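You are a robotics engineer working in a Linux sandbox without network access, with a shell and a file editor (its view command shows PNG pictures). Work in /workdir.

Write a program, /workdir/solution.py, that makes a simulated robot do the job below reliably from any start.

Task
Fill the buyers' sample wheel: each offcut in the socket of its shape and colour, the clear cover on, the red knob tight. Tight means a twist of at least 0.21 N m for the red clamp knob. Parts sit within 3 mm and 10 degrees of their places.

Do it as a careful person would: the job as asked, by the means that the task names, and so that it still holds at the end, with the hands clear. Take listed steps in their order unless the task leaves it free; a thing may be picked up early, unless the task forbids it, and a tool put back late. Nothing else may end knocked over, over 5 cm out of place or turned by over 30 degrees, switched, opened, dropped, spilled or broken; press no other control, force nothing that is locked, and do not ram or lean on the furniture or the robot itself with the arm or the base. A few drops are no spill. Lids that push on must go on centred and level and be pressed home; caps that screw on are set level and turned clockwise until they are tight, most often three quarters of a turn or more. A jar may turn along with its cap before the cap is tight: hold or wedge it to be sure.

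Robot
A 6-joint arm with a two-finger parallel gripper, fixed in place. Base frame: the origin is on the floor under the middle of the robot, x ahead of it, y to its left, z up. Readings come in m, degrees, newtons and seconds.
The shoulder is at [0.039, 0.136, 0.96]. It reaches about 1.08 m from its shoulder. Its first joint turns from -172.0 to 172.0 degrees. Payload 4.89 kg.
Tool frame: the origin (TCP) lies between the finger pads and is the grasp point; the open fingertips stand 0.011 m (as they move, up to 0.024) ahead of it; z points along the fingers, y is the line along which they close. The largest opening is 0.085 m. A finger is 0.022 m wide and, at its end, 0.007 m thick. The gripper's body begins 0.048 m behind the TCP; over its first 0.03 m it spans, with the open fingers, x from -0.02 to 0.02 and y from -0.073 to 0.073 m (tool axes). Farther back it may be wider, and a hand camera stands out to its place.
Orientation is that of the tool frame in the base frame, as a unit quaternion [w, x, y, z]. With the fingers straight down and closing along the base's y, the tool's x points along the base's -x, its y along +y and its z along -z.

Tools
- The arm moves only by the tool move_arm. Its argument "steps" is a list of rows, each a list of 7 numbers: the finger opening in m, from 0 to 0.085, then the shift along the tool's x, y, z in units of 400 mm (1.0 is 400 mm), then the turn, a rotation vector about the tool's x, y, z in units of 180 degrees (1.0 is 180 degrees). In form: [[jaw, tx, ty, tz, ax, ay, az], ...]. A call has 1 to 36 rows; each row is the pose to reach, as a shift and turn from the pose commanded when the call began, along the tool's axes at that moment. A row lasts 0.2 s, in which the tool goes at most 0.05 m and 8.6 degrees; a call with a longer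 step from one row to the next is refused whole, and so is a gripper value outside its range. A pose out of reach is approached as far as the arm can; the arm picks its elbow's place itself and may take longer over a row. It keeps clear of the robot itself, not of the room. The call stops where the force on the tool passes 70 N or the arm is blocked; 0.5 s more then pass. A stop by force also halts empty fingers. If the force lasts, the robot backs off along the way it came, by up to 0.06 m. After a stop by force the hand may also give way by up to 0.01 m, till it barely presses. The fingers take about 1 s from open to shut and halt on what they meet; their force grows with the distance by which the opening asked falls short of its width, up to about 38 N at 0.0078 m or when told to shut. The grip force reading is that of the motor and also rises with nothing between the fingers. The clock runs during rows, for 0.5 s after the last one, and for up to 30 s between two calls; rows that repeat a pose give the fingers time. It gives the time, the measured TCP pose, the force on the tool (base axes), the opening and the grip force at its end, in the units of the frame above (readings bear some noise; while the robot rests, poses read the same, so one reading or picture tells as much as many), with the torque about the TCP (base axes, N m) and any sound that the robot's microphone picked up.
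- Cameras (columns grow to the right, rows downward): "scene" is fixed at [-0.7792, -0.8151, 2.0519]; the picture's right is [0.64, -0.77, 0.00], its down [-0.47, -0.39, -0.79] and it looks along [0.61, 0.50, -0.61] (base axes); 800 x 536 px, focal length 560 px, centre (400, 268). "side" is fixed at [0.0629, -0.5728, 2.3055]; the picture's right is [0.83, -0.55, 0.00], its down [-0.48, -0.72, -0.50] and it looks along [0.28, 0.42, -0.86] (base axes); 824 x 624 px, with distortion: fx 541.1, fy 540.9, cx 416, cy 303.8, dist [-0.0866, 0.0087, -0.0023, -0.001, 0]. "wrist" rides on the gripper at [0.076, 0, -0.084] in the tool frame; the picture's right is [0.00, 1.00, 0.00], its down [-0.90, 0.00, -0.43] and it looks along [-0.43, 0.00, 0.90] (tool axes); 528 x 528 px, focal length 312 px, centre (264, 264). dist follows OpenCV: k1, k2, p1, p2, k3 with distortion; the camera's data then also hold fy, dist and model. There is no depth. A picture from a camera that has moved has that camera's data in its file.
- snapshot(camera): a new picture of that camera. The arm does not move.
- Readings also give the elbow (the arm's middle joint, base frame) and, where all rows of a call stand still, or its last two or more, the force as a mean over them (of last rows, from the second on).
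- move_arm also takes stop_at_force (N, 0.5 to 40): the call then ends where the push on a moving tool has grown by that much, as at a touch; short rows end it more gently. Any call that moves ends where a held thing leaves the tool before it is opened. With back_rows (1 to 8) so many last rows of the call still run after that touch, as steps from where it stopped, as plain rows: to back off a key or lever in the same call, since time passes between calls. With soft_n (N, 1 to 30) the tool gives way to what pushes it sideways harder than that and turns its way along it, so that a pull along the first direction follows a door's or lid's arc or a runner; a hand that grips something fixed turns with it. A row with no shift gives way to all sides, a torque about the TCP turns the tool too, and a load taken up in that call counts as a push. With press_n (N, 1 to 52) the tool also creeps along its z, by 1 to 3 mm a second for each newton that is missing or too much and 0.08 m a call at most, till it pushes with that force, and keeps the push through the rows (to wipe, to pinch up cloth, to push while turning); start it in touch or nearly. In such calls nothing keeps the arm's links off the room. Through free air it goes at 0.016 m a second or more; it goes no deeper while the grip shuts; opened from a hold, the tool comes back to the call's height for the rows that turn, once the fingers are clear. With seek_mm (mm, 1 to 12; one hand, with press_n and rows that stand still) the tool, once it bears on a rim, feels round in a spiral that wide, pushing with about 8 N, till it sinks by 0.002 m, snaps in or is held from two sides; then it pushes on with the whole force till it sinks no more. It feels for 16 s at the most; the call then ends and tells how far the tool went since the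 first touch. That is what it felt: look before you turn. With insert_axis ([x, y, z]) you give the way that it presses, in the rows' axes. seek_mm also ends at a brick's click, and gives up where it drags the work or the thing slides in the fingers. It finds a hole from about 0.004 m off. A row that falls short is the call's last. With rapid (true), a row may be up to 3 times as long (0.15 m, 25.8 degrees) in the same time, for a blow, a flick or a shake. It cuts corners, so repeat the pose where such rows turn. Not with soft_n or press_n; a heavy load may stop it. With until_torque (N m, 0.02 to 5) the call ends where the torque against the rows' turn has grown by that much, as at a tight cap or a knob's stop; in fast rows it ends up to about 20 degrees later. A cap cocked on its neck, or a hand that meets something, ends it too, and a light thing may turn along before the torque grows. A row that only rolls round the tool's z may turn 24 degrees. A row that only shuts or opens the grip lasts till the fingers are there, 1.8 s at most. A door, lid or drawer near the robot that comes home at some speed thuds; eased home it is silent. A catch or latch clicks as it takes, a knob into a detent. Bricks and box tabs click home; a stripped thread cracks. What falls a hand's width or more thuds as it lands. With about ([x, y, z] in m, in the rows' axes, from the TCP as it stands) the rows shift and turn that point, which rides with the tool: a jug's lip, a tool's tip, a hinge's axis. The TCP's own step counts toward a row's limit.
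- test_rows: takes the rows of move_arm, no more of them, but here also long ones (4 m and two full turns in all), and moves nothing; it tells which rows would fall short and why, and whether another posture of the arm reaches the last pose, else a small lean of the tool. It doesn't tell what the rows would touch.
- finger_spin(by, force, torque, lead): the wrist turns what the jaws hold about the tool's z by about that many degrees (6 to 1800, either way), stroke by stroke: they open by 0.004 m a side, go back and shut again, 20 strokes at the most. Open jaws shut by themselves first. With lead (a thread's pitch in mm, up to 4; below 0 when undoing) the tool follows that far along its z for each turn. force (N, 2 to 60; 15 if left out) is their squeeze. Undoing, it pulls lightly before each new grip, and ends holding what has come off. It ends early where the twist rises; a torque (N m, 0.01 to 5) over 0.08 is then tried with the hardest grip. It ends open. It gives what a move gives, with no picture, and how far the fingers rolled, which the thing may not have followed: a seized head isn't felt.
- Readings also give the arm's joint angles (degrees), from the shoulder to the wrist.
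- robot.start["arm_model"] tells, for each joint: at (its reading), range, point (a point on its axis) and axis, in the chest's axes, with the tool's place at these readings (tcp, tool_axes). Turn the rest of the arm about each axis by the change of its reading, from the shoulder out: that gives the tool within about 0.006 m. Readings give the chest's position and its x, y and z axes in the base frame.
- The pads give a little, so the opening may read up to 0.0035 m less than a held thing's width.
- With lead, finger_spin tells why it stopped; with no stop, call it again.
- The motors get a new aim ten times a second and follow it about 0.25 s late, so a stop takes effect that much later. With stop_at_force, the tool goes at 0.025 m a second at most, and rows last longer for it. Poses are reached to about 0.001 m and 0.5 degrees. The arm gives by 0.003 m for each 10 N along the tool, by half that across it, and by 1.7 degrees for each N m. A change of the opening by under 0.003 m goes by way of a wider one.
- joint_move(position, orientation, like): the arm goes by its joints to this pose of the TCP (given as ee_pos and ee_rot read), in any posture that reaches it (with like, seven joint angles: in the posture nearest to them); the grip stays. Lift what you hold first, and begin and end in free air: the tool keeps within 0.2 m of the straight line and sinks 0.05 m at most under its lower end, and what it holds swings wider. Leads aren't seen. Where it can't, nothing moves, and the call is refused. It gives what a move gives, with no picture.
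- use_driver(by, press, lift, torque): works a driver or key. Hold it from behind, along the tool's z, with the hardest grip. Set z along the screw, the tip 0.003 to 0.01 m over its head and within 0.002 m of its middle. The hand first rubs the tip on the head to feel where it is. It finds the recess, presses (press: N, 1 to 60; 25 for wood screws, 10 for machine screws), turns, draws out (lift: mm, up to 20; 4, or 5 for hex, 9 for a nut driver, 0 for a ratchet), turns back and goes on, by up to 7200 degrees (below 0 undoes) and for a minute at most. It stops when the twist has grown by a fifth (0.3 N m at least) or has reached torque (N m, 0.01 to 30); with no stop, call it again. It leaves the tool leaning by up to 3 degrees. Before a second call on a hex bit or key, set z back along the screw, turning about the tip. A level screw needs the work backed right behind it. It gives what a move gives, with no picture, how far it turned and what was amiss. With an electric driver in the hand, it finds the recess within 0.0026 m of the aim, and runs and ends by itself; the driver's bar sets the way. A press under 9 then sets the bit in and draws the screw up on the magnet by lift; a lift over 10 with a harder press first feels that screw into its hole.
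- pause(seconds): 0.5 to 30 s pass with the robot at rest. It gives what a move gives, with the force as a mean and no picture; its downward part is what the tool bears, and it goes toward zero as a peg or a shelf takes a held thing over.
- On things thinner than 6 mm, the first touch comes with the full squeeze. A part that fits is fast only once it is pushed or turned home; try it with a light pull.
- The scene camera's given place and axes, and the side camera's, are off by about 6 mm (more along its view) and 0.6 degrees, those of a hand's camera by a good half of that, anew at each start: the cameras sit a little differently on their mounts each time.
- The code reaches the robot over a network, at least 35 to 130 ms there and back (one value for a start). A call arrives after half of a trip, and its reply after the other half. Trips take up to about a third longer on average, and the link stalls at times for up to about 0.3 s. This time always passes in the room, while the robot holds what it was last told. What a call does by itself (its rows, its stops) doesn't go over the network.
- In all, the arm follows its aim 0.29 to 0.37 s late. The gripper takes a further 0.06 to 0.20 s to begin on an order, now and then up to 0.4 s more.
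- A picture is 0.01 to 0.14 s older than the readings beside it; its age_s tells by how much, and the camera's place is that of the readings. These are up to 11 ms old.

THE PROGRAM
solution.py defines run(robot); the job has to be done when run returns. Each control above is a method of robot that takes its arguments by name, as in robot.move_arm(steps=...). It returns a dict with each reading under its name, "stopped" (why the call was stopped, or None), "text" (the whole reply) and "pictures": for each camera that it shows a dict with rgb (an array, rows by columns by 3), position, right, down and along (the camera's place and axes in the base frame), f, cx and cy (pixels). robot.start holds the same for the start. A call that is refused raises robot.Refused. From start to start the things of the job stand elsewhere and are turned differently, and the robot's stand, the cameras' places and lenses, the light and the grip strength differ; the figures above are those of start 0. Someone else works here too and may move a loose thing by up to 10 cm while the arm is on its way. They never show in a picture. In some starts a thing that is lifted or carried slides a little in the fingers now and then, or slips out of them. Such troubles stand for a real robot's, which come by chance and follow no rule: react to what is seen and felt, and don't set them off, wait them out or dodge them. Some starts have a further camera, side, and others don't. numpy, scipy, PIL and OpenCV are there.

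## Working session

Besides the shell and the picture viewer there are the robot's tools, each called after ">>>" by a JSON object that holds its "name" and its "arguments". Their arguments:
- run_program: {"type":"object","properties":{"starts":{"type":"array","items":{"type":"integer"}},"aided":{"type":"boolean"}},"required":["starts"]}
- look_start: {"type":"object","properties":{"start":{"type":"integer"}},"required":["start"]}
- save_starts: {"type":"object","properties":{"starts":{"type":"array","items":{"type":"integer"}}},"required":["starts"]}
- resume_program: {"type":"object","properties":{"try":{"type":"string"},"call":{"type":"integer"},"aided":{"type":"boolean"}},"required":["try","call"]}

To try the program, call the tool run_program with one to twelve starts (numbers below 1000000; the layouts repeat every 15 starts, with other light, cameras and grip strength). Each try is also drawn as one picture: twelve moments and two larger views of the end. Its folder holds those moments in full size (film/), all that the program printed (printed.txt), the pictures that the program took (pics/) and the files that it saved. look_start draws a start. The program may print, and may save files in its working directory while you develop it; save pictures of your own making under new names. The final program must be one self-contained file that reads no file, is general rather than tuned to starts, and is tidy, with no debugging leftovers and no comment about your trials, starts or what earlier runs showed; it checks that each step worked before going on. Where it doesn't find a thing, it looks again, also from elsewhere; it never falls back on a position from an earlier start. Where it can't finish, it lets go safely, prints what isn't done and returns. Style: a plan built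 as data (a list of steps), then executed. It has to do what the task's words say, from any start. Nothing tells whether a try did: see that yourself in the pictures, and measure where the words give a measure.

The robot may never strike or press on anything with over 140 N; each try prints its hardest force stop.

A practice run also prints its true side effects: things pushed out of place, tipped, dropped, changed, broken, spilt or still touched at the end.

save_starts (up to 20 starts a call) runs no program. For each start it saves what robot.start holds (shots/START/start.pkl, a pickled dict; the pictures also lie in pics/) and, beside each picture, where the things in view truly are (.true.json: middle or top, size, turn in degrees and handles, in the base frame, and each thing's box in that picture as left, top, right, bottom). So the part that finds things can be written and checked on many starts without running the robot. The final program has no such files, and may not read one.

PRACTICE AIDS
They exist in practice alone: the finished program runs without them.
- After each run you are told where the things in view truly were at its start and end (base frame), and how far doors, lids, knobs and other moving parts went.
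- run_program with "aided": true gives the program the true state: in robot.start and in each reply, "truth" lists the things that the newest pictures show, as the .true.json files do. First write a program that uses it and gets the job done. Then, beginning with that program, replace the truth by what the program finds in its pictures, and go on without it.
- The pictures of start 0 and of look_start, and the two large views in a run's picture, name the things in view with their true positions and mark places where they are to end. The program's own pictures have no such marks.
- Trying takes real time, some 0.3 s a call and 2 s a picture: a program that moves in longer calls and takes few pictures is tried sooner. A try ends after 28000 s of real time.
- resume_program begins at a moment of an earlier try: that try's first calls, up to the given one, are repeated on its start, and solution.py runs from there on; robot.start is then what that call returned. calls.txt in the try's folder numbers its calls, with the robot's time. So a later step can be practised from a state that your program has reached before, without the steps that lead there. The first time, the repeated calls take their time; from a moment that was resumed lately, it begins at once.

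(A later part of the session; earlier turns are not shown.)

>>> {"name": "run_program", "arguments": {"starts": [90,91,92,93,94,95,96,97,98,99,100,101]}}

```text
start 90: the program ran to its end; ended at 636 s after 304 calls; force stops 0; side effects: none; picture: runs/021_start90/film.png
truly, at the start (base frame, m): sample wheel middle [0.859, -0.336, 0.786], turned -82.0 degrees; brass hexagon middle [0.841, 0.005, 0.764], turned -147.0 degrees; aluminium square middle [0.765, -0.095, 0.764], turned -158.0 degrees; copper round middle [0.655, -0.149, 0.76], turned -42.0 degrees; cast iron pentagon middle [0.963, -0.164, 0.76], turned -77.0 degrees; nylon rod middle [0.85, -0.162, 0.764], turned 145.0 degrees; rusty steel flat middle [0.918, -0.051, 0.764], turned -65.0 degrees; zinc triangle middle [0.562, -0.155, 0.76], turned 1.0 degrees; bakelite oval middle [1.02, 0.015, 0.76], turned 114.0 degrees; lead half round middle [0.79, 0.035, 0.764], turned 15.0 degrees; clear cover disc middle [0.851, -0.65, 0.756], turned -20.0 degrees; red clamp knob middle [0.684, -0.501, 0.749], turned -59.0 degrees
truly, at the end (base frame, m): sample wheel middle [0.859, -0.336, 0.786], turned -82.0 degrees; brass hexagon middle [0.794, -0.346, 0.772], turned -141.0 degrees; aluminium square middle [0.815, -0.385, 0.772], turned 140.0 degrees; copper round middle [0.857, -0.402, 0.772], turned -43.0 degrees; cast iron pentagon middle [0.901, -0.389, 0.772], turned -106.0 degrees; nylon rod middle [0.923, -0.35, 0.772], turned -1.0 degrees; rusty steel flat middle [0.917, -0.305, 0.772], turned 120.0 degrees; zinc triangle middle [0.887, -0.275, 0.772], turned -82.0 degrees; bakelite oval middle [0.838, -0.274, 0.772], turned -159.0 degrees; lead half round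 middle [0.804, -0.302, 0.772], turned -121.0 degrees; clear cover disc middle [0.859, -0.337, 0.805], turned 80.0 degrees; red clamp knob middle [0.859, -0.336, 0.826], turned -66.0 degrees; offcut tray middle [0.83, -0.07, 0.746], turned -90.0 degrees
the cast iron pentagon in its socket: the cast iron pentagon left the fingers
the bakelite oval in its socket: there is no clear way for the arm
done: the wheel is filled and clamped

start 91: the program ran to its end; ended at 563 s after 288 calls; force stops 0; side effects: none; picture: runs/021_start91/film.png
truly, at the start (base frame, m): sample wheel middle [0.899, -0.271, 0.786], turned -94.0 degrees; brass hexagon middle [1.057, 0.042, 0.76], turned -113.0 degrees; aluminium square middle [0.635, 0.089, 0.76], turned 79.0 degrees; copper round middle [0.958, -0.122, 0.76], turned 72.0 degrees; cast iron pentagon middle [0.707, -0.211, 0.76], turned 128.0 degrees; nylon rod middle [0.739, 0.086, 0.76], turned -151.0 degrees; rusty steel flat middle [0.812, -0.043, 0.764], turned -16.0 degrees; zinc triangle middle [0.875, -0.016, 0.764], turned -44.0 degrees; bakelite oval middle [0.904, -0.119, 0.76], turned -144.0 degrees; lead half round middle [0.69, -0.028, 0.76], turned -75.0 degrees; clear cover disc middle [0.894, -0.499, 0.756], turned -90.0 degrees; red clamp knob middle [0.747, -0.46, 0.749], turned -19.0 degrees
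truly, at the end (base frame, m): sample wheel middle [0.899, -0.271, 0.786], turned -94.0 degrees; brass hexagon middle [0.834, -0.266, 0.772], turned -34.0 degrees; aluminium square middle [0.846, -0.309, 0.772], turned 36.0 degrees; copper round middle [0.883, -0.335, 0.772], turned 59.0 degrees; cast iron pentagon middle [0.928, -0.329, 0.772], turned 24.0 degrees; nylon rod middle [0.959, -0.298, 0.772], turned 35.0 degrees; rusty steel flat middle [0.962, -0.253, 0.772], turned 107.0 degrees; zinc triangle middle [0.939, -0.217, 0.772], turned -93.0 degrees; bakelite oval middle [0.892, -0.206, 0.772], turned -176.0 degrees; lead half round middle [0.852, -0.226, 0.772], turned -134.0 degrees; clear cover disc middle [0.899, -0.271, 0.805], turned -4.0 degrees; red clamp knob middle [0.899, -0.271, 0.826], turned -68.0 degrees; offcut tray middle [0.88, 0.03, 0.746], turned -90.0 degrees
done: the wheel is filled and clamped

start 92: the program ran to its end; ended at 695 s after 357 calls; force stops 0; side effects: none; picture: runs/021_start92/film.png
truly, at the start (base frame, m): sample wheel middle [0.785, -0.268, 0.786], turned -90.0 degrees; brass hexagon middle [0.873, 0.137, 0.76], turned 139.0 degrees; aluminium square middle [0.944, -0.206, 0.76], turned 164.0 degrees; copper round middle [0.968, 0.059, 0.76], turned 138.0 degrees; cast iron pentagon middle [0.625, -0.289, 0.76], turned -27.0 degrees; nylon rod middle [0.779, -0.087, 0.764], turned -162.0 degrees; rusty steel flat middle [0.607, -0.209, 0.76], turned -38.0 degrees; zinc triangle middle [0.709, -0.015, 0.764], turned 71.0 degrees; bakelite oval middle [0.545, -0.089, 0.76], turned -38.0 degrees; lead half round middle [0.606, 0.061, 0.76], turned -106.0 degrees; clear cover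 disc middle [0.801, -0.596, 0.756], turned -74.0 degrees; red clamp knob middle [0.512, -0.381, 0.749], turned 112.0 degrees; offcut tray middle [0.78, -0.02, 0.746], turned -90.0 degrees
truly, at the end (base frame, m): sample wheel middle [0.785, -0.268, 0.786], turned -90.0 degrees; brass hexagon middle [0.719, -0.268, 0.772], turned 90.0 degrees; aluminium square middle [0.735, -0.31, 0.772], turned 131.0 degrees; copper round middle [0.774, -0.332, 0.772], turned -157.0 degrees; cast iron pentagon middle [0.82, -0.324, 0.772], turned -43.0 degrees; nylon rod middle [0.848, -0.29, 0.772], turned -102.0 degrees; rusty steel flat middle [0.848, -0.246, 0.772], turned -70.0 degrees; zinc triangle middle [0.817, -0.214, 0.772], turned 149.0 degrees; bakelite oval middle [0.774, -0.203, 0.772], turned 12.0 degrees; lead half round middle [0.735, -0.226, 0.772], turned -130.0 degrees; clear cover disc middle [0.785, -0.268, 0.805], turned 105.0 degrees; red clamp knob middle [0.785, -0.268, 0.826], turned 126.0 degrees; offcut tray middle [0.78, -0.02, 0.746], turned -90.0 degrees
the aluminium square in its socket: the aluminium square left the fingers
the nylon rod in its socket: the nylon rod left the fingers
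done: the wheel is filled and clamped

start 93: the program ran to its end; ended at 539 s after 292 calls; force stops 0; side effects: none; picture: runs/021_start93/film.png
truly, at the start (base frame, m): sample wheel middle [0.702, -0.27, 0.786], turned -89.0 degrees; brass hexagon middle [0.674, 0.186, 0.76], turned 3.0 degrees; aluminium square middle [0.932, 0.022, 0.76], turned 28.0 degrees; copper round middle [0.692, -0.056, 0.764], turned 105.0 degrees; cast iron pentagon middle [0.498, -0.1, 0.76], turned 17.0 degrees; nylon rod middle [0.88, -0.014, 0.76], turned -59.0 degrees; rusty steel flat middle [0.615, -0.104, 0.76], turned 177.0 degrees; zinc triangle middle [0.663, 0.06, 0.764], turned 107.0 degrees; bakelite oval middle [0.497, 0.079, 0.76], turned 172.0 degrees; lead half round middle [0.566, 0.088, 0.76], turned 141.0 degrees; clear cover disc middle [0.744, -0.496, 0.756], turned -92.0 degrees; red clamp knob middle [0.539, -0.647, 0.749], turned 86.0 degrees
truly, at the end (base frame, m): sample wheel middle [0.702, -0.27, 0.786], turned -89.0 degrees; brass hexagon middle [0.636, -0.271, 0.772], turned -30.0 degrees; aluminium square middle [0.653, -0.313, 0.772], turned -49.0 degrees; copper round middle [0.692, -0.335, 0.772], turned 82.0 degrees; cast iron pentagon middle [0.735, -0.325, 0.772], turned 32.0 degrees; nylon rod middle [0.764, -0.292, 0.772], turned -77.0 degrees; rusty steel flat middle [0.763, -0.246, 0.772], turned 110.0 degrees; zinc triangle middle [0.733, -0.21, 0.772], turned 30.0 degrees; bakelite oval middle [0.689, -0.206, 0.772], turned -169.0 degrees; lead half round middle [0.652, -0.23, 0.772], turned -129.0 degrees; clear cover disc middle [0.702, -0.27, 0.805], turned -76.0 degrees; red clamp knob middle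 [0.702, -0.27, 0.826], turned 99.0 degrees; sample wheel leaflet middle [0.995, -0.275, 0.873], turned -96.0 degrees; offcut tray middle [0.73, 0.03, 0.746], turned -90.0 degrees; cover tray middle [0.729, -0.521, 0.746], turned -92.0 degrees
done: the wheel is filled and clamped

start 94: the program ran to its end; ended at 618 s after 314 calls; force stops 0; side effects: none; picture: runs/021_start94/film.png
truly, at the start (base frame, m): sample wheel middle [0.787, -0.274, 0.786], turned -91.0 degrees; brass hexagon middle [0.959, 0.149, 0.76], turned 107.0 degrees; aluminium square middle [0.906, -0.006, 0.764], turned 105.0 degrees; copper round middle [0.675, 0.056, 0.76], turned -141.0 degrees; cast iron pentagon middle [0.93, -0.236, 0.76], turned 177.0 degrees; nylon rod middle [0.966, -0.163, 0.76], turned -58.0 degrees; rusty steel flat middle [0.978, -0.035, 0.76], turned -73.0 degrees; zinc triangle middle [0.977, 0.03, 0.76], turned 162.0 degrees; bakelite oval middle [0.91, 0.142, 0.76], turned 68.0 degrees; lead half round middle [0.602, -0.092, 0.76], turned -82.0 degrees; clear cover disc middle [0.852, -0.602, 0.756], turned -78.0 degrees; red clamp knob middle [0.687, -0.63, 0.749], turned -161.0 degrees
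truly, at the end (base frame, m): sample wheel middle [0.787, -0.274, 0.786], turned -91.0 degrees; brass hexagon middle [0.722, -0.272, 0.772], turned -151.0 degrees; aluminium square middle [0.737, -0.315, 0.772], turned 39.0 degrees; copper round middle [0.774, -0.338, 0.772], turned 178.0 degrees; cast iron pentagon middle [0.819, -0.332, 0.772], turned 175.0 degrees; nylon rod middle [0.849, -0.297, 0.772], turned 41.0 degrees; rusty steel flat middle [0.849, -0.252, 0.772], turned 108.0 degrees; zinc triangle middle [0.824, -0.217, 0.772], turned -92.0 degrees; bakelite oval middle [0.777, -0.209, 0.772], turned 9.0 degrees; lead half round middle [0.738, -0.23, 0.772], turned -130.0 degrees; clear cover disc middle [0.787, -0.273, 0.805], turned 100.0 degrees; red clamp knob middle [0.787, -0.274, 0.826], turned -148.0 degrees; offcut tray middle [0.83, -0.02, 0.746], turned -90.0 degrees
the bakelite oval in its socket: the bakelite oval left the fingers
done: the wheel is filled and clamped

start 95: the program ran to its end; ended at 559 s after 286 calls; force stops 0; side effects: none; picture: runs/021_start95/film.png
truly, at the start (base frame, m): sample wheel middle [0.668, -0.271, 0.786], turned -5.0 degrees; brass hexagon middle [0.833, -0.223, 0.76], turned 120.0 degrees; aluminium square middle [0.623, -0.102, 0.76], turned 171.0 degrees; copper round middle [0.731, -0.088, 0.764], turned 115.0 degrees; cast iron pentagon middle [0.883, 0.142, 0.76], turned -65.0 degrees; nylon rod middle [0.88, -0.174, 0.76], turned -179.0 degrees; rusty steel flat middle [0.601, 0.046, 0.76], turned 167.0 degrees; zinc triangle middle [0.782, -0.001, 0.764], turned -128.0 degrees; bakelite oval middle [0.813, 0.05, 0.764], turned 171.0 degrees; lead half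 round middle [0.839, -0.398, 0.76], turned 17.0 degrees; clear cover disc middle [0.781, -0.536, 0.756], turned -94.0 degrees; red clamp knob middle [0.645, -0.746, 0.749], turned 127.0 degrees; offcut tray middle [0.78, -0.02, 0.746], turned -90.0 degrees
truly, at the end (base frame, m): sample wheel middle [0.668, -0.271, 0.786], turned -5.0 degrees; brass hexagon middle [0.661, -0.336, 0.772], turned 114.0 degrees; aluminium square middle [0.705, -0.325, 0.772], turned 124.0 degrees; copper round middle [0.732, -0.289, 0.772], turned 97.0 degrees; cast iron pentagon middle [0.729, -0.244, 0.772], turned -103.0 degrees; nylon rod middle [0.696, -0.212, 0.772], turned 171.0 degrees; rusty steel flat middle [0.651, -0.208, 0.772], turned -166.0 degrees; zinc triangle middle [0.617, -0.235, 0.772], turned -126.0 degrees; bakelite oval middle [0.602, -0.276, 0.772], turned 96.0 degrees; lead half round middle [0.621, -0.316, 0.772], turned -45.0 degrees; clear cover disc middle [0.667, -0.271, 0.805], turned -84.0 degrees; red clamp knob middle [0.668, -0.271, 0.826], turned -58.0 degrees; offcut tray middle [0.78, -0.02, 0.746], turned -90.0 degrees
done: the wheel is filled and clamped

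start 96: the program ran to its end; ended at 718 s after 365 calls; force stops 0; side effects: none; picture: runs/021_start96/film.png
truly, at the start (base frame, m): sample wheel middle [0.729, -0.294, 0.786], turned -89.0 degrees; brass hexagon middle [0.566, -0.371, 0.76], turned 107.0 degrees; aluminium square middle [0.642, -0.074, 0.764], turned 168.0 degrees; copper round middle [0.639, -0.031, 0.764], turned -34.0 degrees; cast iron pentagon middle [0.564, 0.058, 0.76], turned -177.0 degrees; nylon rod middle [0.829, 0.168, 0.76], turned -121.0 degrees; rusty steel flat middle [0.788, -0.02, 0.764], turned -7.0 degrees; zinc triangle middle [0.69, -0.009, 0.764], turned 50.0 degrees; bakelite oval middle [0.939, -0.042, 0.76], turned -85.0 degrees; lead half round middle [0.791, -0.159, 0.76], turned -15.0 degrees; clear cover disc middle [0.753, -0.586, 0.756], turned -89.0 degrees; red clamp knob middle [0.58, -0.459, 0.749], turned 137.0 degrees; offcut tray middle [0.73, -0.02, 0.746], turned -90.0 degrees
truly, at the end (base frame, m): sample wheel middle [0.729, -0.294, 0.786], turned -89.0 degrees; brass hexagon middle [0.663, -0.296, 0.772], turned 150.0 degrees; aluminium square middle [0.678, -0.338, 0.772], turned 130.0 degrees; copper round middle [0.718, -0.359, 0.772], turned -9.0 degrees; cast iron pentagon middle [0.763, -0.352, 0.772], turned 175.0 degrees; nylon rod middle [0.791, -0.315, 0.772], turned -156.0 degrees; rusty steel flat middle [0.79, -0.271, 0.772], turned -71.0 degrees; zinc triangle middle [0.759, -0.235, 0.772], turned 31.0 degrees; bakelite oval middle [0.715, -0.23, 0.772], turned 10.0 degrees; lead half round middle [0.678, -0.253, 0.772], turned -129.0 degrees; clear cover disc middle [0.728, -0.295, 0.805],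 turned -73.0 degrees; red clamp knob middle [0.729, -0.294, 0.826], turned 151.0 degrees; offcut tray middle [0.73, -0.02, 0.746], turned -90.0 degrees; sample wheel leaflet middle [1.002, -0.302, 0.873], turned -92.0 degrees
the aluminium square in its socket: the aluminium square left the fingers
done: the wheel is filled and clamped

start 97: the program ran to its end; ended at 543 s after 288 calls; force stops 0; side effects: none; picture: runs/021_start97/film.png
truly, at the start (base frame, m): sample wheel middle [0.77, -0.245, 0.786], turned -90.0 degrees; brass hexagon middle [0.962, 0.048, 0.76], turned 105.0 degrees; aluminium square middle [0.901, 0.176, 0.76], turned 177.0 degrees; copper round middle [0.573, -0.153, 0.76], turned -93.0 degrees; cast iron pentagon middle [0.616, -0.287, 0.76], turned 11.0 degrees; nylon rod middle [0.651, 0.077, 0.76], turned -117.0 degrees; rusty steel flat middle [0.908, -0.161, 0.76], turned 144.0 degrees; zinc triangle middle [0.631, -0.138, 0.76], turned 87.0 degrees; bakelite oval middle [0.702, 0.08, 0.764], turned 138.0 degrees; lead half round middle [0.708, -0.019, 0.764], turned -30.0 degrees; clear cover disc middle [0.791, -0.526, 0.756], turned -167.0 degrees; red clamp knob middle [0.614, -0.363, 0.749], turned -156.0 degrees
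truly, at the end (base frame, m): sample wheel middle [0.77, -0.245, 0.786], turned -90.0 degrees; brass hexagon middle [0.704, -0.245, 0.772], turned 90.0 degrees; aluminium square middle [0.72, -0.287, 0.772], turned 130.0 degrees; copper round middle [0.759, -0.309, 0.772], turned -102.0 degrees; cast iron pentagon middle [0.802, -0.3, 0.772], turned 30.0 degrees; nylon rod middle [0.832, -0.268, 0.772], turned -151.0 degrees; rusty steel flat middle [0.832, -0.222, 0.772], turned 109.0 degrees; zinc triangle middle [0.802, -0.186, 0.772], turned 30.0 degrees; bakelite oval middle [0.758, -0.18, 0.772], turned -171.0 degrees; lead half round middle [0.721, -0.203, 0.772], turned -129.0 degrees; clear cover disc middle [0.77, -0.244, 0.805], turned -153.0 degrees; red clamp knob middle [0.77, -0.245, 0.826], turned -155.0 degrees; offcut tray middle [0.78, 0.03, 0.746], turned -90.0 degrees
done: the wheel is filled and clamped

start 98: the program ran to its end; ended at 629 s after 307 calls; force stops 0; side effects: none; picture: runs/021_start98/film.png
truly, at the start (base frame, m): sample wheel middle [0.845, -0.413, 0.786], turned -99.0 degrees; brass hexagon middle [0.771, -0.147, 0.764], turned -169.0 degrees; aluminium square middle [0.871, 0.069, 0.76], turned -29.0 degrees; copper round middle [0.693, -0.374, 0.76], turned 66.0 degrees; cast iron pentagon middle [0.58, -0.058, 0.76], turned -83.0 degrees; nylon rod middle [0.901, -0.26, 0.76], turned 75.0 degrees; rusty steel flat middle [0.801, -0.225, 0.764], turned -180.0 degrees; zinc triangle middle [0.645, -0.181, 0.76], turned 103.0 degrees; bakelite oval middle [0.981, -0.069, 0.76], turned 78.0 degrees; lead half round middle [0.771, -0.028, 0.764], turned -88.0 degrees; clear cover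 disc middle [0.831, -0.647, 0.756], turned -89.0 degrees; red clamp knob middle [0.596, -0.837, 0.749], turned 43.0 degrees
truly, at the end (base frame, m): sample wheel middle [0.845, -0.413, 0.786], turned -99.0 degrees; brass hexagon middle [0.78, -0.402, 0.772], turned -159.0 degrees; aluminium square middle [0.789, -0.446, 0.772], turned -58.0 degrees; copper round middle [0.823, -0.474, 0.772], turned 77.0 degrees; cast iron pentagon middle [0.868, -0.474, 0.772], turned 92.0 degrees; nylon rod middle [0.902, -0.444, 0.772], turned 16.0 degrees; rusty steel flat middle [0.91, -0.401, 0.772], turned -79.0 degrees; zinc triangle middle [0.885, -0.364, 0.772], turned 141.0 degrees; bakelite oval middle [0.844, -0.347, 0.772], turned -179.0 degrees; lead half round middle [0.803, -0.363, 0.772], turned -138.0 degrees; clear cover disc middle [0.846, -0.412, 0.805], turned -8.0 degrees; red clamp knob middle [0.845, -0.413, 0.826], turned 124.0 degrees; offcut tray middle [0.83, -0.12, 0.746], turned -90.0 degrees
done: the wheel is filled and clamped

start 99: the program ran to its end; ended at 586 s after 304 calls; force stops 0; side effects: none; picture: runs/021_start99/film.png
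truly, at the start (base frame, m): sample wheel middle [0.788, -0.399, 0.786], turned 7.0 degrees; brass hexagon middle [0.82, -0.1, 0.764], turned 54.0 degrees; aluminium square middle [1.025, -0.02, 0.76], turned -10.0 degrees; copper round middle [0.782, -0.157, 0.764], turned 170.0 degrees; cast iron pentagon middle [0.626, -0.114, 0.76], turned -155.0 degrees; nylon rod middle [0.717, -0.017, 0.764], turned -62.0 degrees; rusty steel flat middle [0.621, 0.035, 0.76], turned 151.0 degrees; zinc triangle middle [0.915, -0.242, 0.76], turned 120.0 degrees; bakelite oval middle [0.972, -0.104, 0.76], turned -109.0 degrees; lead half round middle [0.553, -0.315, 0.76], turned 123.0 degrees; clear cover disc middle [0.806, -0.66, 0.756], turned -92.0 degrees; red clamp knob middle [0.612, -0.637, 0.749], turned 131.0 degrees
truly, at the end (base frame, m): sample wheel middle [0.788, -0.399, 0.786], turned 7.0 degrees; brass hexagon middle [0.796, -0.465, 0.772], turned 67.0 degrees; aluminium square middle [0.836, -0.444, 0.772], turned 47.0 degrees; copper round middle [0.853, -0.402, 0.772], turned 167.0 degrees; cast iron pentagon middle [0.84, -0.36, 0.772], turned -161.0 degrees; nylon rod middle [0.802, -0.335, 0.772], turned -75.0 degrees; rusty steel flat middle [0.758, -0.341, 0.772], turned -153.0 degrees; zinc triangle middle [0.724, -0.376, 0.772], turned 126.0 degrees; bakelite oval middle [0.725, -0.419, 0.772], turned -72.0 degrees; lead half round middle [0.752, -0.454, 0.772], turned -33.0 degrees; clear cover disc middle [0.788, -0.398, 0.805], turned 5.0 degrees; red clamp knob middle [0.788, -0.399, 0.826], turned 139.0 degrees; offcut tray middle [0.78, -0.12, 0.746], turned -90.0 degrees
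done: the wheel is filled and clamped

start 100: the program ran to its end; ended at 538 s after 287 calls; force stops 0; side effects: none; picture: runs/021_start100/film.png
truly, at the start (base frame, m): sample wheel middle [0.73, -0.294, 0.786], turned 103.0 degrees; brass hexagon middle [0.541, -0.24, 0.76], turned 138.0 degrees; aluminium square middle [0.715, -0.062, 0.764], turned 98.0 degrees; copper round middle [0.484, -0.003, 0.76], turned 95.0 degrees; cast iron pentagon middle [0.921, -0.043, 0.76], turned -59.0 degrees; nylon rod middle [0.95, 0.017, 0.76], turned -155.0 degrees; rusty steel flat middle [0.745, 0.176, 0.76], turned 0.0 degrees; zinc triangle middle [0.555, -0.122, 0.76], turned 71.0 degrees; bakelite oval middle [0.56, 0.105, 0.76], turned -87.0 degrees; lead half round middle [0.668, 0.076, 0.764], turned 123.0 degrees; clear cover disc middle [0.737, -0.539, 0.756], turned -87.0 degrees; red clamp knob middle [0.538, -0.684, 0.749], turned -175.0 degrees
truly, at the end (base frame, m): sample wheel middle [0.73, -0.294, 0.786], turned 103.0 degrees; brass hexagon middle [0.794, -0.279, 0.772], turned 162.0 degrees; aluminium square middle [0.769, -0.242, 0.772], turned 53.0 degrees; copper round middle [0.726, -0.228, 0.772], turned 83.0 degrees; cast iron pentagon middle [0.684, -0.246, 0.772], turned 7.0 degrees; nylon rod middle [0.665, -0.287, 0.772], turned 169.0 degrees; rusty steel flat middle [0.675, -0.33, 0.772], turned -57.0 degrees; zinc triangle middle [0.711, -0.355, 0.772], turned -17.0 degrees; bakelite oval middle [0.756, -0.355, 0.772], turned 24.0 degrees; lead half round middle [0.788, -0.323, 0.772], turned 63.0 degrees; clear cover disc middle [0.729, -0.294, 0.805], turned -73.0 degrees; red clamp knob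 middle [0.73, -0.294, 0.826], turned -167.0 degrees; offcut tray middle [0.73, -0.02, 0.746], turned -90.0 degrees; sample wheel leaflet middle [0.976, -0.305, 0.873], turned -90.0 degrees; cover tray middle [0.724, -0.566, 0.746], turned -87.0 degrees
done: the wheel is filled and clamped

start 101: the program ran to its end; ended at 569 s after 286 calls; force stops 0; side effects: none; picture: runs/021_start101/film.png
truly, at the start (base frame, m): sample wheel middle [0.819, -0.368, 0.786], turned 96.0 degrees; brass hexagon middle [0.645, -0.433, 0.76], turned 33.0 degrees; aluminium square middle [0.743, -0.209, 0.76], turned 133.0 degrees; copper round middle [0.66, 0.01, 0.76], turned -59.0 degrees; cast iron pentagon middle [0.903, -0.152, 0.764], turned 133.0 degrees; nylon rod middle [1.025, -0.054, 0.76], turned -98.0 degrees; rusty steel flat middle [0.978, 0.071, 0.76], turned 167.0 degrees; zinc triangle middle [0.811, 0.084, 0.76], turned -150.0 degrees; bakelite oval middle [0.851, 0.026, 0.764], turned -18.0 degrees; lead half round middle [0.786, 0.002, 0.764], turned -178.0 degrees; clear cover disc middle [0.844, -0.599, 0.756], turned -90.0 degrees; red clamp knob middle [0.573, -0.533, 0.749], turned -68.0 degrees
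truly, at the end (base frame, m): sample wheel middle [0.818, -0.368, 0.786], turned 96.0 degrees; brass hexagon middle [0.884, -0.361, 0.772], turned 34.0 degrees; aluminium square middle [0.864, -0.32, 0.772], turned 136.0 degrees; copper round middle [0.823, -0.302, 0.772], turned -78.0 degrees; cast iron pentagon middle [0.779, -0.316, 0.772], turned 143.0 degrees; nylon rod middle [0.755, -0.351, 0.772], turned 23.0 degrees; rusty steel flat middle [0.759, -0.396, 0.772], turned 116.0 degrees; zinc triangle middle [0.788, -0.429, 0.772], turned 95.0 degrees; bakelite oval middle [0.836, -0.431, 0.772], turned 18.0 degrees; lead half round middle [0.872, -0.403, 0.772], turned 56.0 degrees; clear cover disc middle [0.819, -0.367, 0.805], turned 21.0 degrees; red clamp knob middle [0.818, -0.368, 0.826], turned -62.0 degrees; offcut tray middle [0.819, -0.077, 0.746], turned -89.0 degrees
done: the wheel is filled and clamped
```

```bash
cd /workdir; ls runs/021_start90 runs/021_start90/film | head -40; grep -h "finger_spin" runs/021_start90/calls.txt | cut -c1-300; grep -l "truly" -r runs/021_start90 | head
```

```text
runs/021_start90:
calls.txt
film
film.png
pics
printed.txt
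solution.py

runs/021_start90/film:
00_0s.png
01_29s.png
02_66s.png
03_92s.png
04_119s.png
05_150s.png
06_181s.png
07_225s.png
08_288s.png
09_367s.png
10_437s.png
11_636s.png
294 500.8 s finger_spin
295 555.0 s finger_spin
296 608.9 s finger_spin
297 622.0 s finger_spin
```

View /workdir/runs/021_start92/film.png

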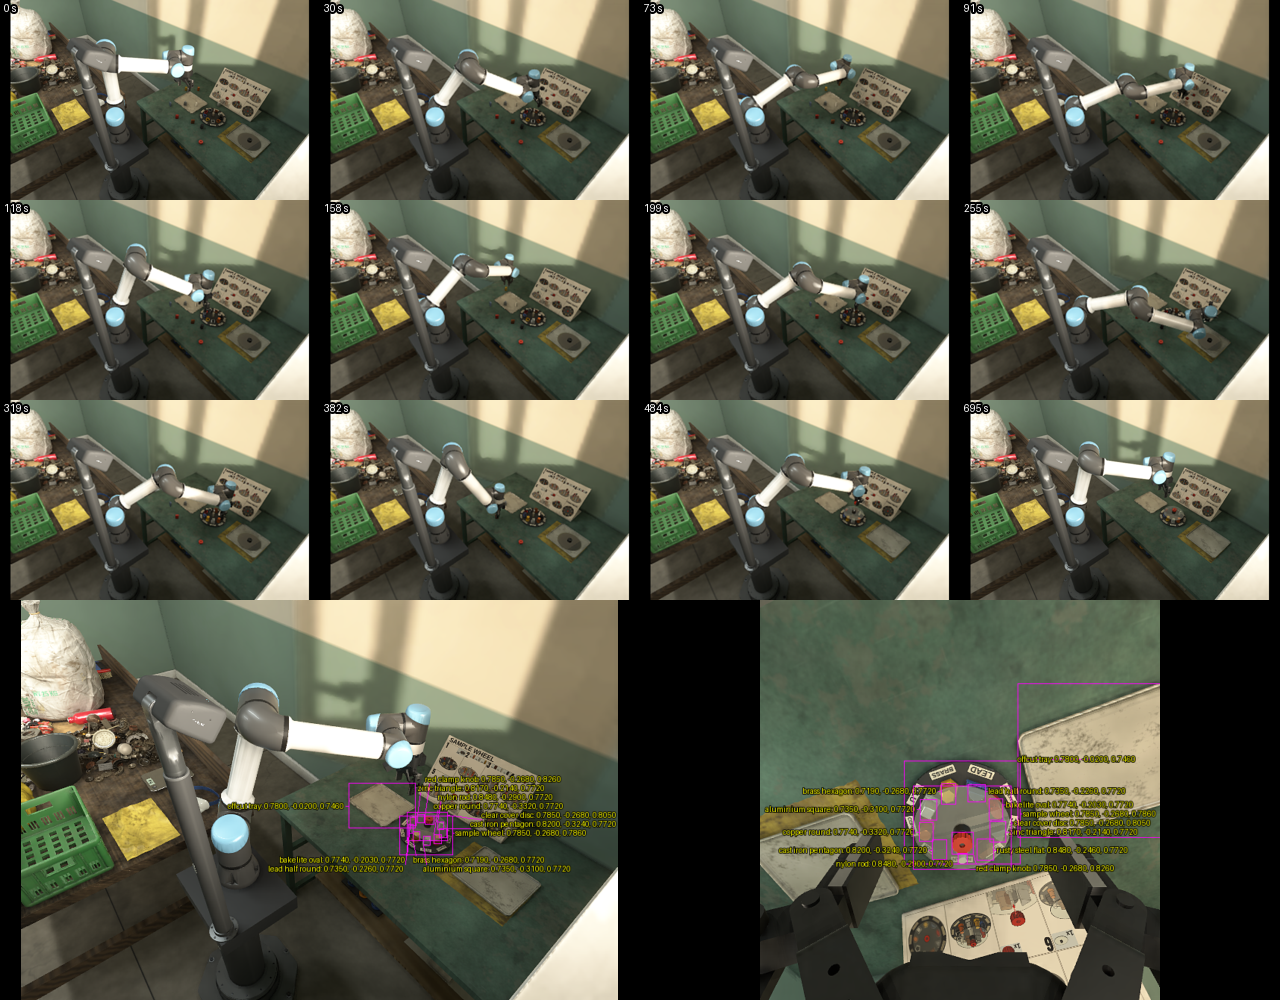

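```bash
cd /workdir; cat > dev/check021.py <<'E'
import numpy as np
# start: wheel | brass alu copper iron nylon steel zinc bakelite lead (x y yaw; every z read 0.772) | cover xy | knob xy
D='''90 859 -336 -82 794 -346 -141 815 -385 140 857 -402 -43 901 -389 -106 923 -350 -1 917 -305 120 887 -275 -82 838 -274 -159 804 -302 -121 859 -337 859 -336
91 899 -271 -94 834 -266 -34 846 -309 36 883 -335 59 928 -329 24 959 -298 35 962 -253 107 939 -217 -93 892 -206 -176 852 -226 -134 899 -271 899 -271
92 785 -268 -90 719 -268 90 735 -310 131 774 -332 -157 820 -324 -43 848 -290 -102 848 -246 -70 817 -214 149 774 -203 12 735 -226 -130 785 -268 785 -268
93 702 -270 -89 636 -271 -30 653 -313 -49 692 -335 82 735 -325 32 764 -292 -77 763 -246 110 733 -210 30 689 -206 -169 652 -230 -129 702 -270 702 -270
94 787 -274 -91 722 -272 -151 737 -315 39 774 -338 178 819 -332 175 849 -297 41 849 -252 108 824 -217 -92 777 -209 9 738 -230 -130 787 -273 787 -274
95 668 -271 -5 661 -336 114 705 -325 124 732 -289 97 729 -244 -103 696 -212 171 651 -208 -166 617 -235 -126 602 -276 96 621 -316 -45 667 -271 668 -271
96 729 -294 -89 663 -296 150 678 -338 130 718 -359 -9 763 -352 175 791 -315 -156 790 -271 -71 759 -235 31 715 -230 10 678 -253 -129 728 -295 729 -294
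97 770 -245 -90 704 -245 90 720 -287 130 759 -309 -102 802 -300 30 832 -268 -151 832 -222 109 802 -186 30 758 -180 -171 721 -203 -129 770 -244 770 -245
98 845 -413 -99 780 -402 -159 789 -446 -58 823 -474 77 868 -474 92 902 -444 16 910 -401 -79 885 -364 141 844 -347 -179 803 -363 -138 846 -412 845 -413
99 788 -399 7 796 -465 67 836 -444 47 853 -402 167 840 -360 -161 802 -335 -75 758 -341 -153 724 -376 126 725 -419 -72 752 -454 -33 788 -398 788 -399
100 730 -294 103 794 -279 162 769 -242 53 726 -228 83 684 -246 7 665 -287 169 675 -330 -57 711 -355 -17 756 -355 24 788 -323 63 729 -294 730 -294
101 818 -368 96 884 -361 34 864 -320 136 823 -302 -78 779 -316 143 755 -351 23 759 -396 116 788 -429 95 836 -431 18 872 -403 56 819 -367 818 -368'''
sock=[-90,-50,-10,30,70,110,150,190,230]; sym=[6,4,0,5,0,2,3,2,1]; off=[0,0,0,1.24,0,0,3.8,0,0]
for l in D.split('\n'):
    v=list(map(float,l.split())); w=np.array(v[1:3]); d=[];a=[]
    for k in range(9):
        x,y,yaw=v[4+3*k:7+3*k]; b=np.radians(v[3]+sock[k]); t=np.radians(yaw)
        c=np.array([x,y])-off[k]*np.array([-np.sin(t),np.cos(t)])
        d.append(np.hypot(*(c-w-66*np.array([np.cos(b),np.sin(b)]))))
        p=360/sym[k] if sym[k] else 0
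        a.append(abs((yaw-v[3]-sock[k]-90+p/2)%p-p/2) if p else 0)
    print(int(v[0]),'offcuts max %.1f mm %.0f deg'%(max(d),max(a)),'cover %.1f knob %.1f mm'%(np.hypot(*(v[31:33]-w)),np.hypot(*(v[33:35]-w))),np.round(a) if max(a)>8 else '')
E
python dev/check021.py; for r in runs/021_start*; do echo -n "${r##*start}: "; grep finger_spin $r/calls.txt | wc -l; done | tr '\n' ' '; md5sum solution.py runs/021_start101/solution.py; python - <<'E'
import cv2,glob,numpy as np
ims=[]
for s in range(90,102):
    f=sorted(glob.glob('/workdir/runs/021_start%d/pics/*wrist.png'%s),key=lambda p:int(p.split('/')[-1].split('_')[0]))[-1]
    im=cv2.imread(f)[60:400,94:434].copy(); cv2.putText(im,str(s),(5,22),0,0.7,(0,255,255),2); ims.append(im)
cv2.imwrite('/workdir/v/end021.png',np.vstack([np.hstack(ims[k:k+4]) for k in (0,4,8)]))
E
```

```text
90 offcuts max 1.4 mm 3 deg cover 1.0 knob 0.0 mm 
91 offcuts max 1.0 mm 2 deg cover 0.0 knob 0.0 mm 
92 offcuts max 1.2 mm 2 deg cover 0.0 knob 0.0 mm 
93 offcuts max 2.0 mm 1 deg cover 0.0 knob 0.0 mm 
94 offcuts max 1.4 mm 2 deg cover 1.0 knob 0.0 mm 
95 offcuts max 1.7 mm 2 deg cover 1.0 knob 0.0 mm 
96 offcuts max 2.0 mm 2 deg cover 1.4 knob 0.0 mm 
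97 offcuts max 1.7 mm 1 deg cover 1.0 knob 0.0 mm 
98 offcuts max 1.5 mm 1 deg cover 1.4 knob 0.0 mm 
99 offcuts max 1.2 mm 1 deg cover 1.0 knob 0.0 mm 
100 offcuts max 1.7 mm 1 deg cover 1.0 knob 0.0 mm 
101 offcuts max 2.0 mm 2 deg cover 1.4 knob 0.0 mm 
100: 4 101: 4 90: 4 91: 4 92: 4 93: 4 94: 4 95: 4 96: 4 97: 4 98: 4 99: 4 e5ec59e177210dc6d3b4d81830bbe02d  solution.py
e5ec59e177210dc6d3b4d81830bbe02d  runs/021_start101/solution.py
```

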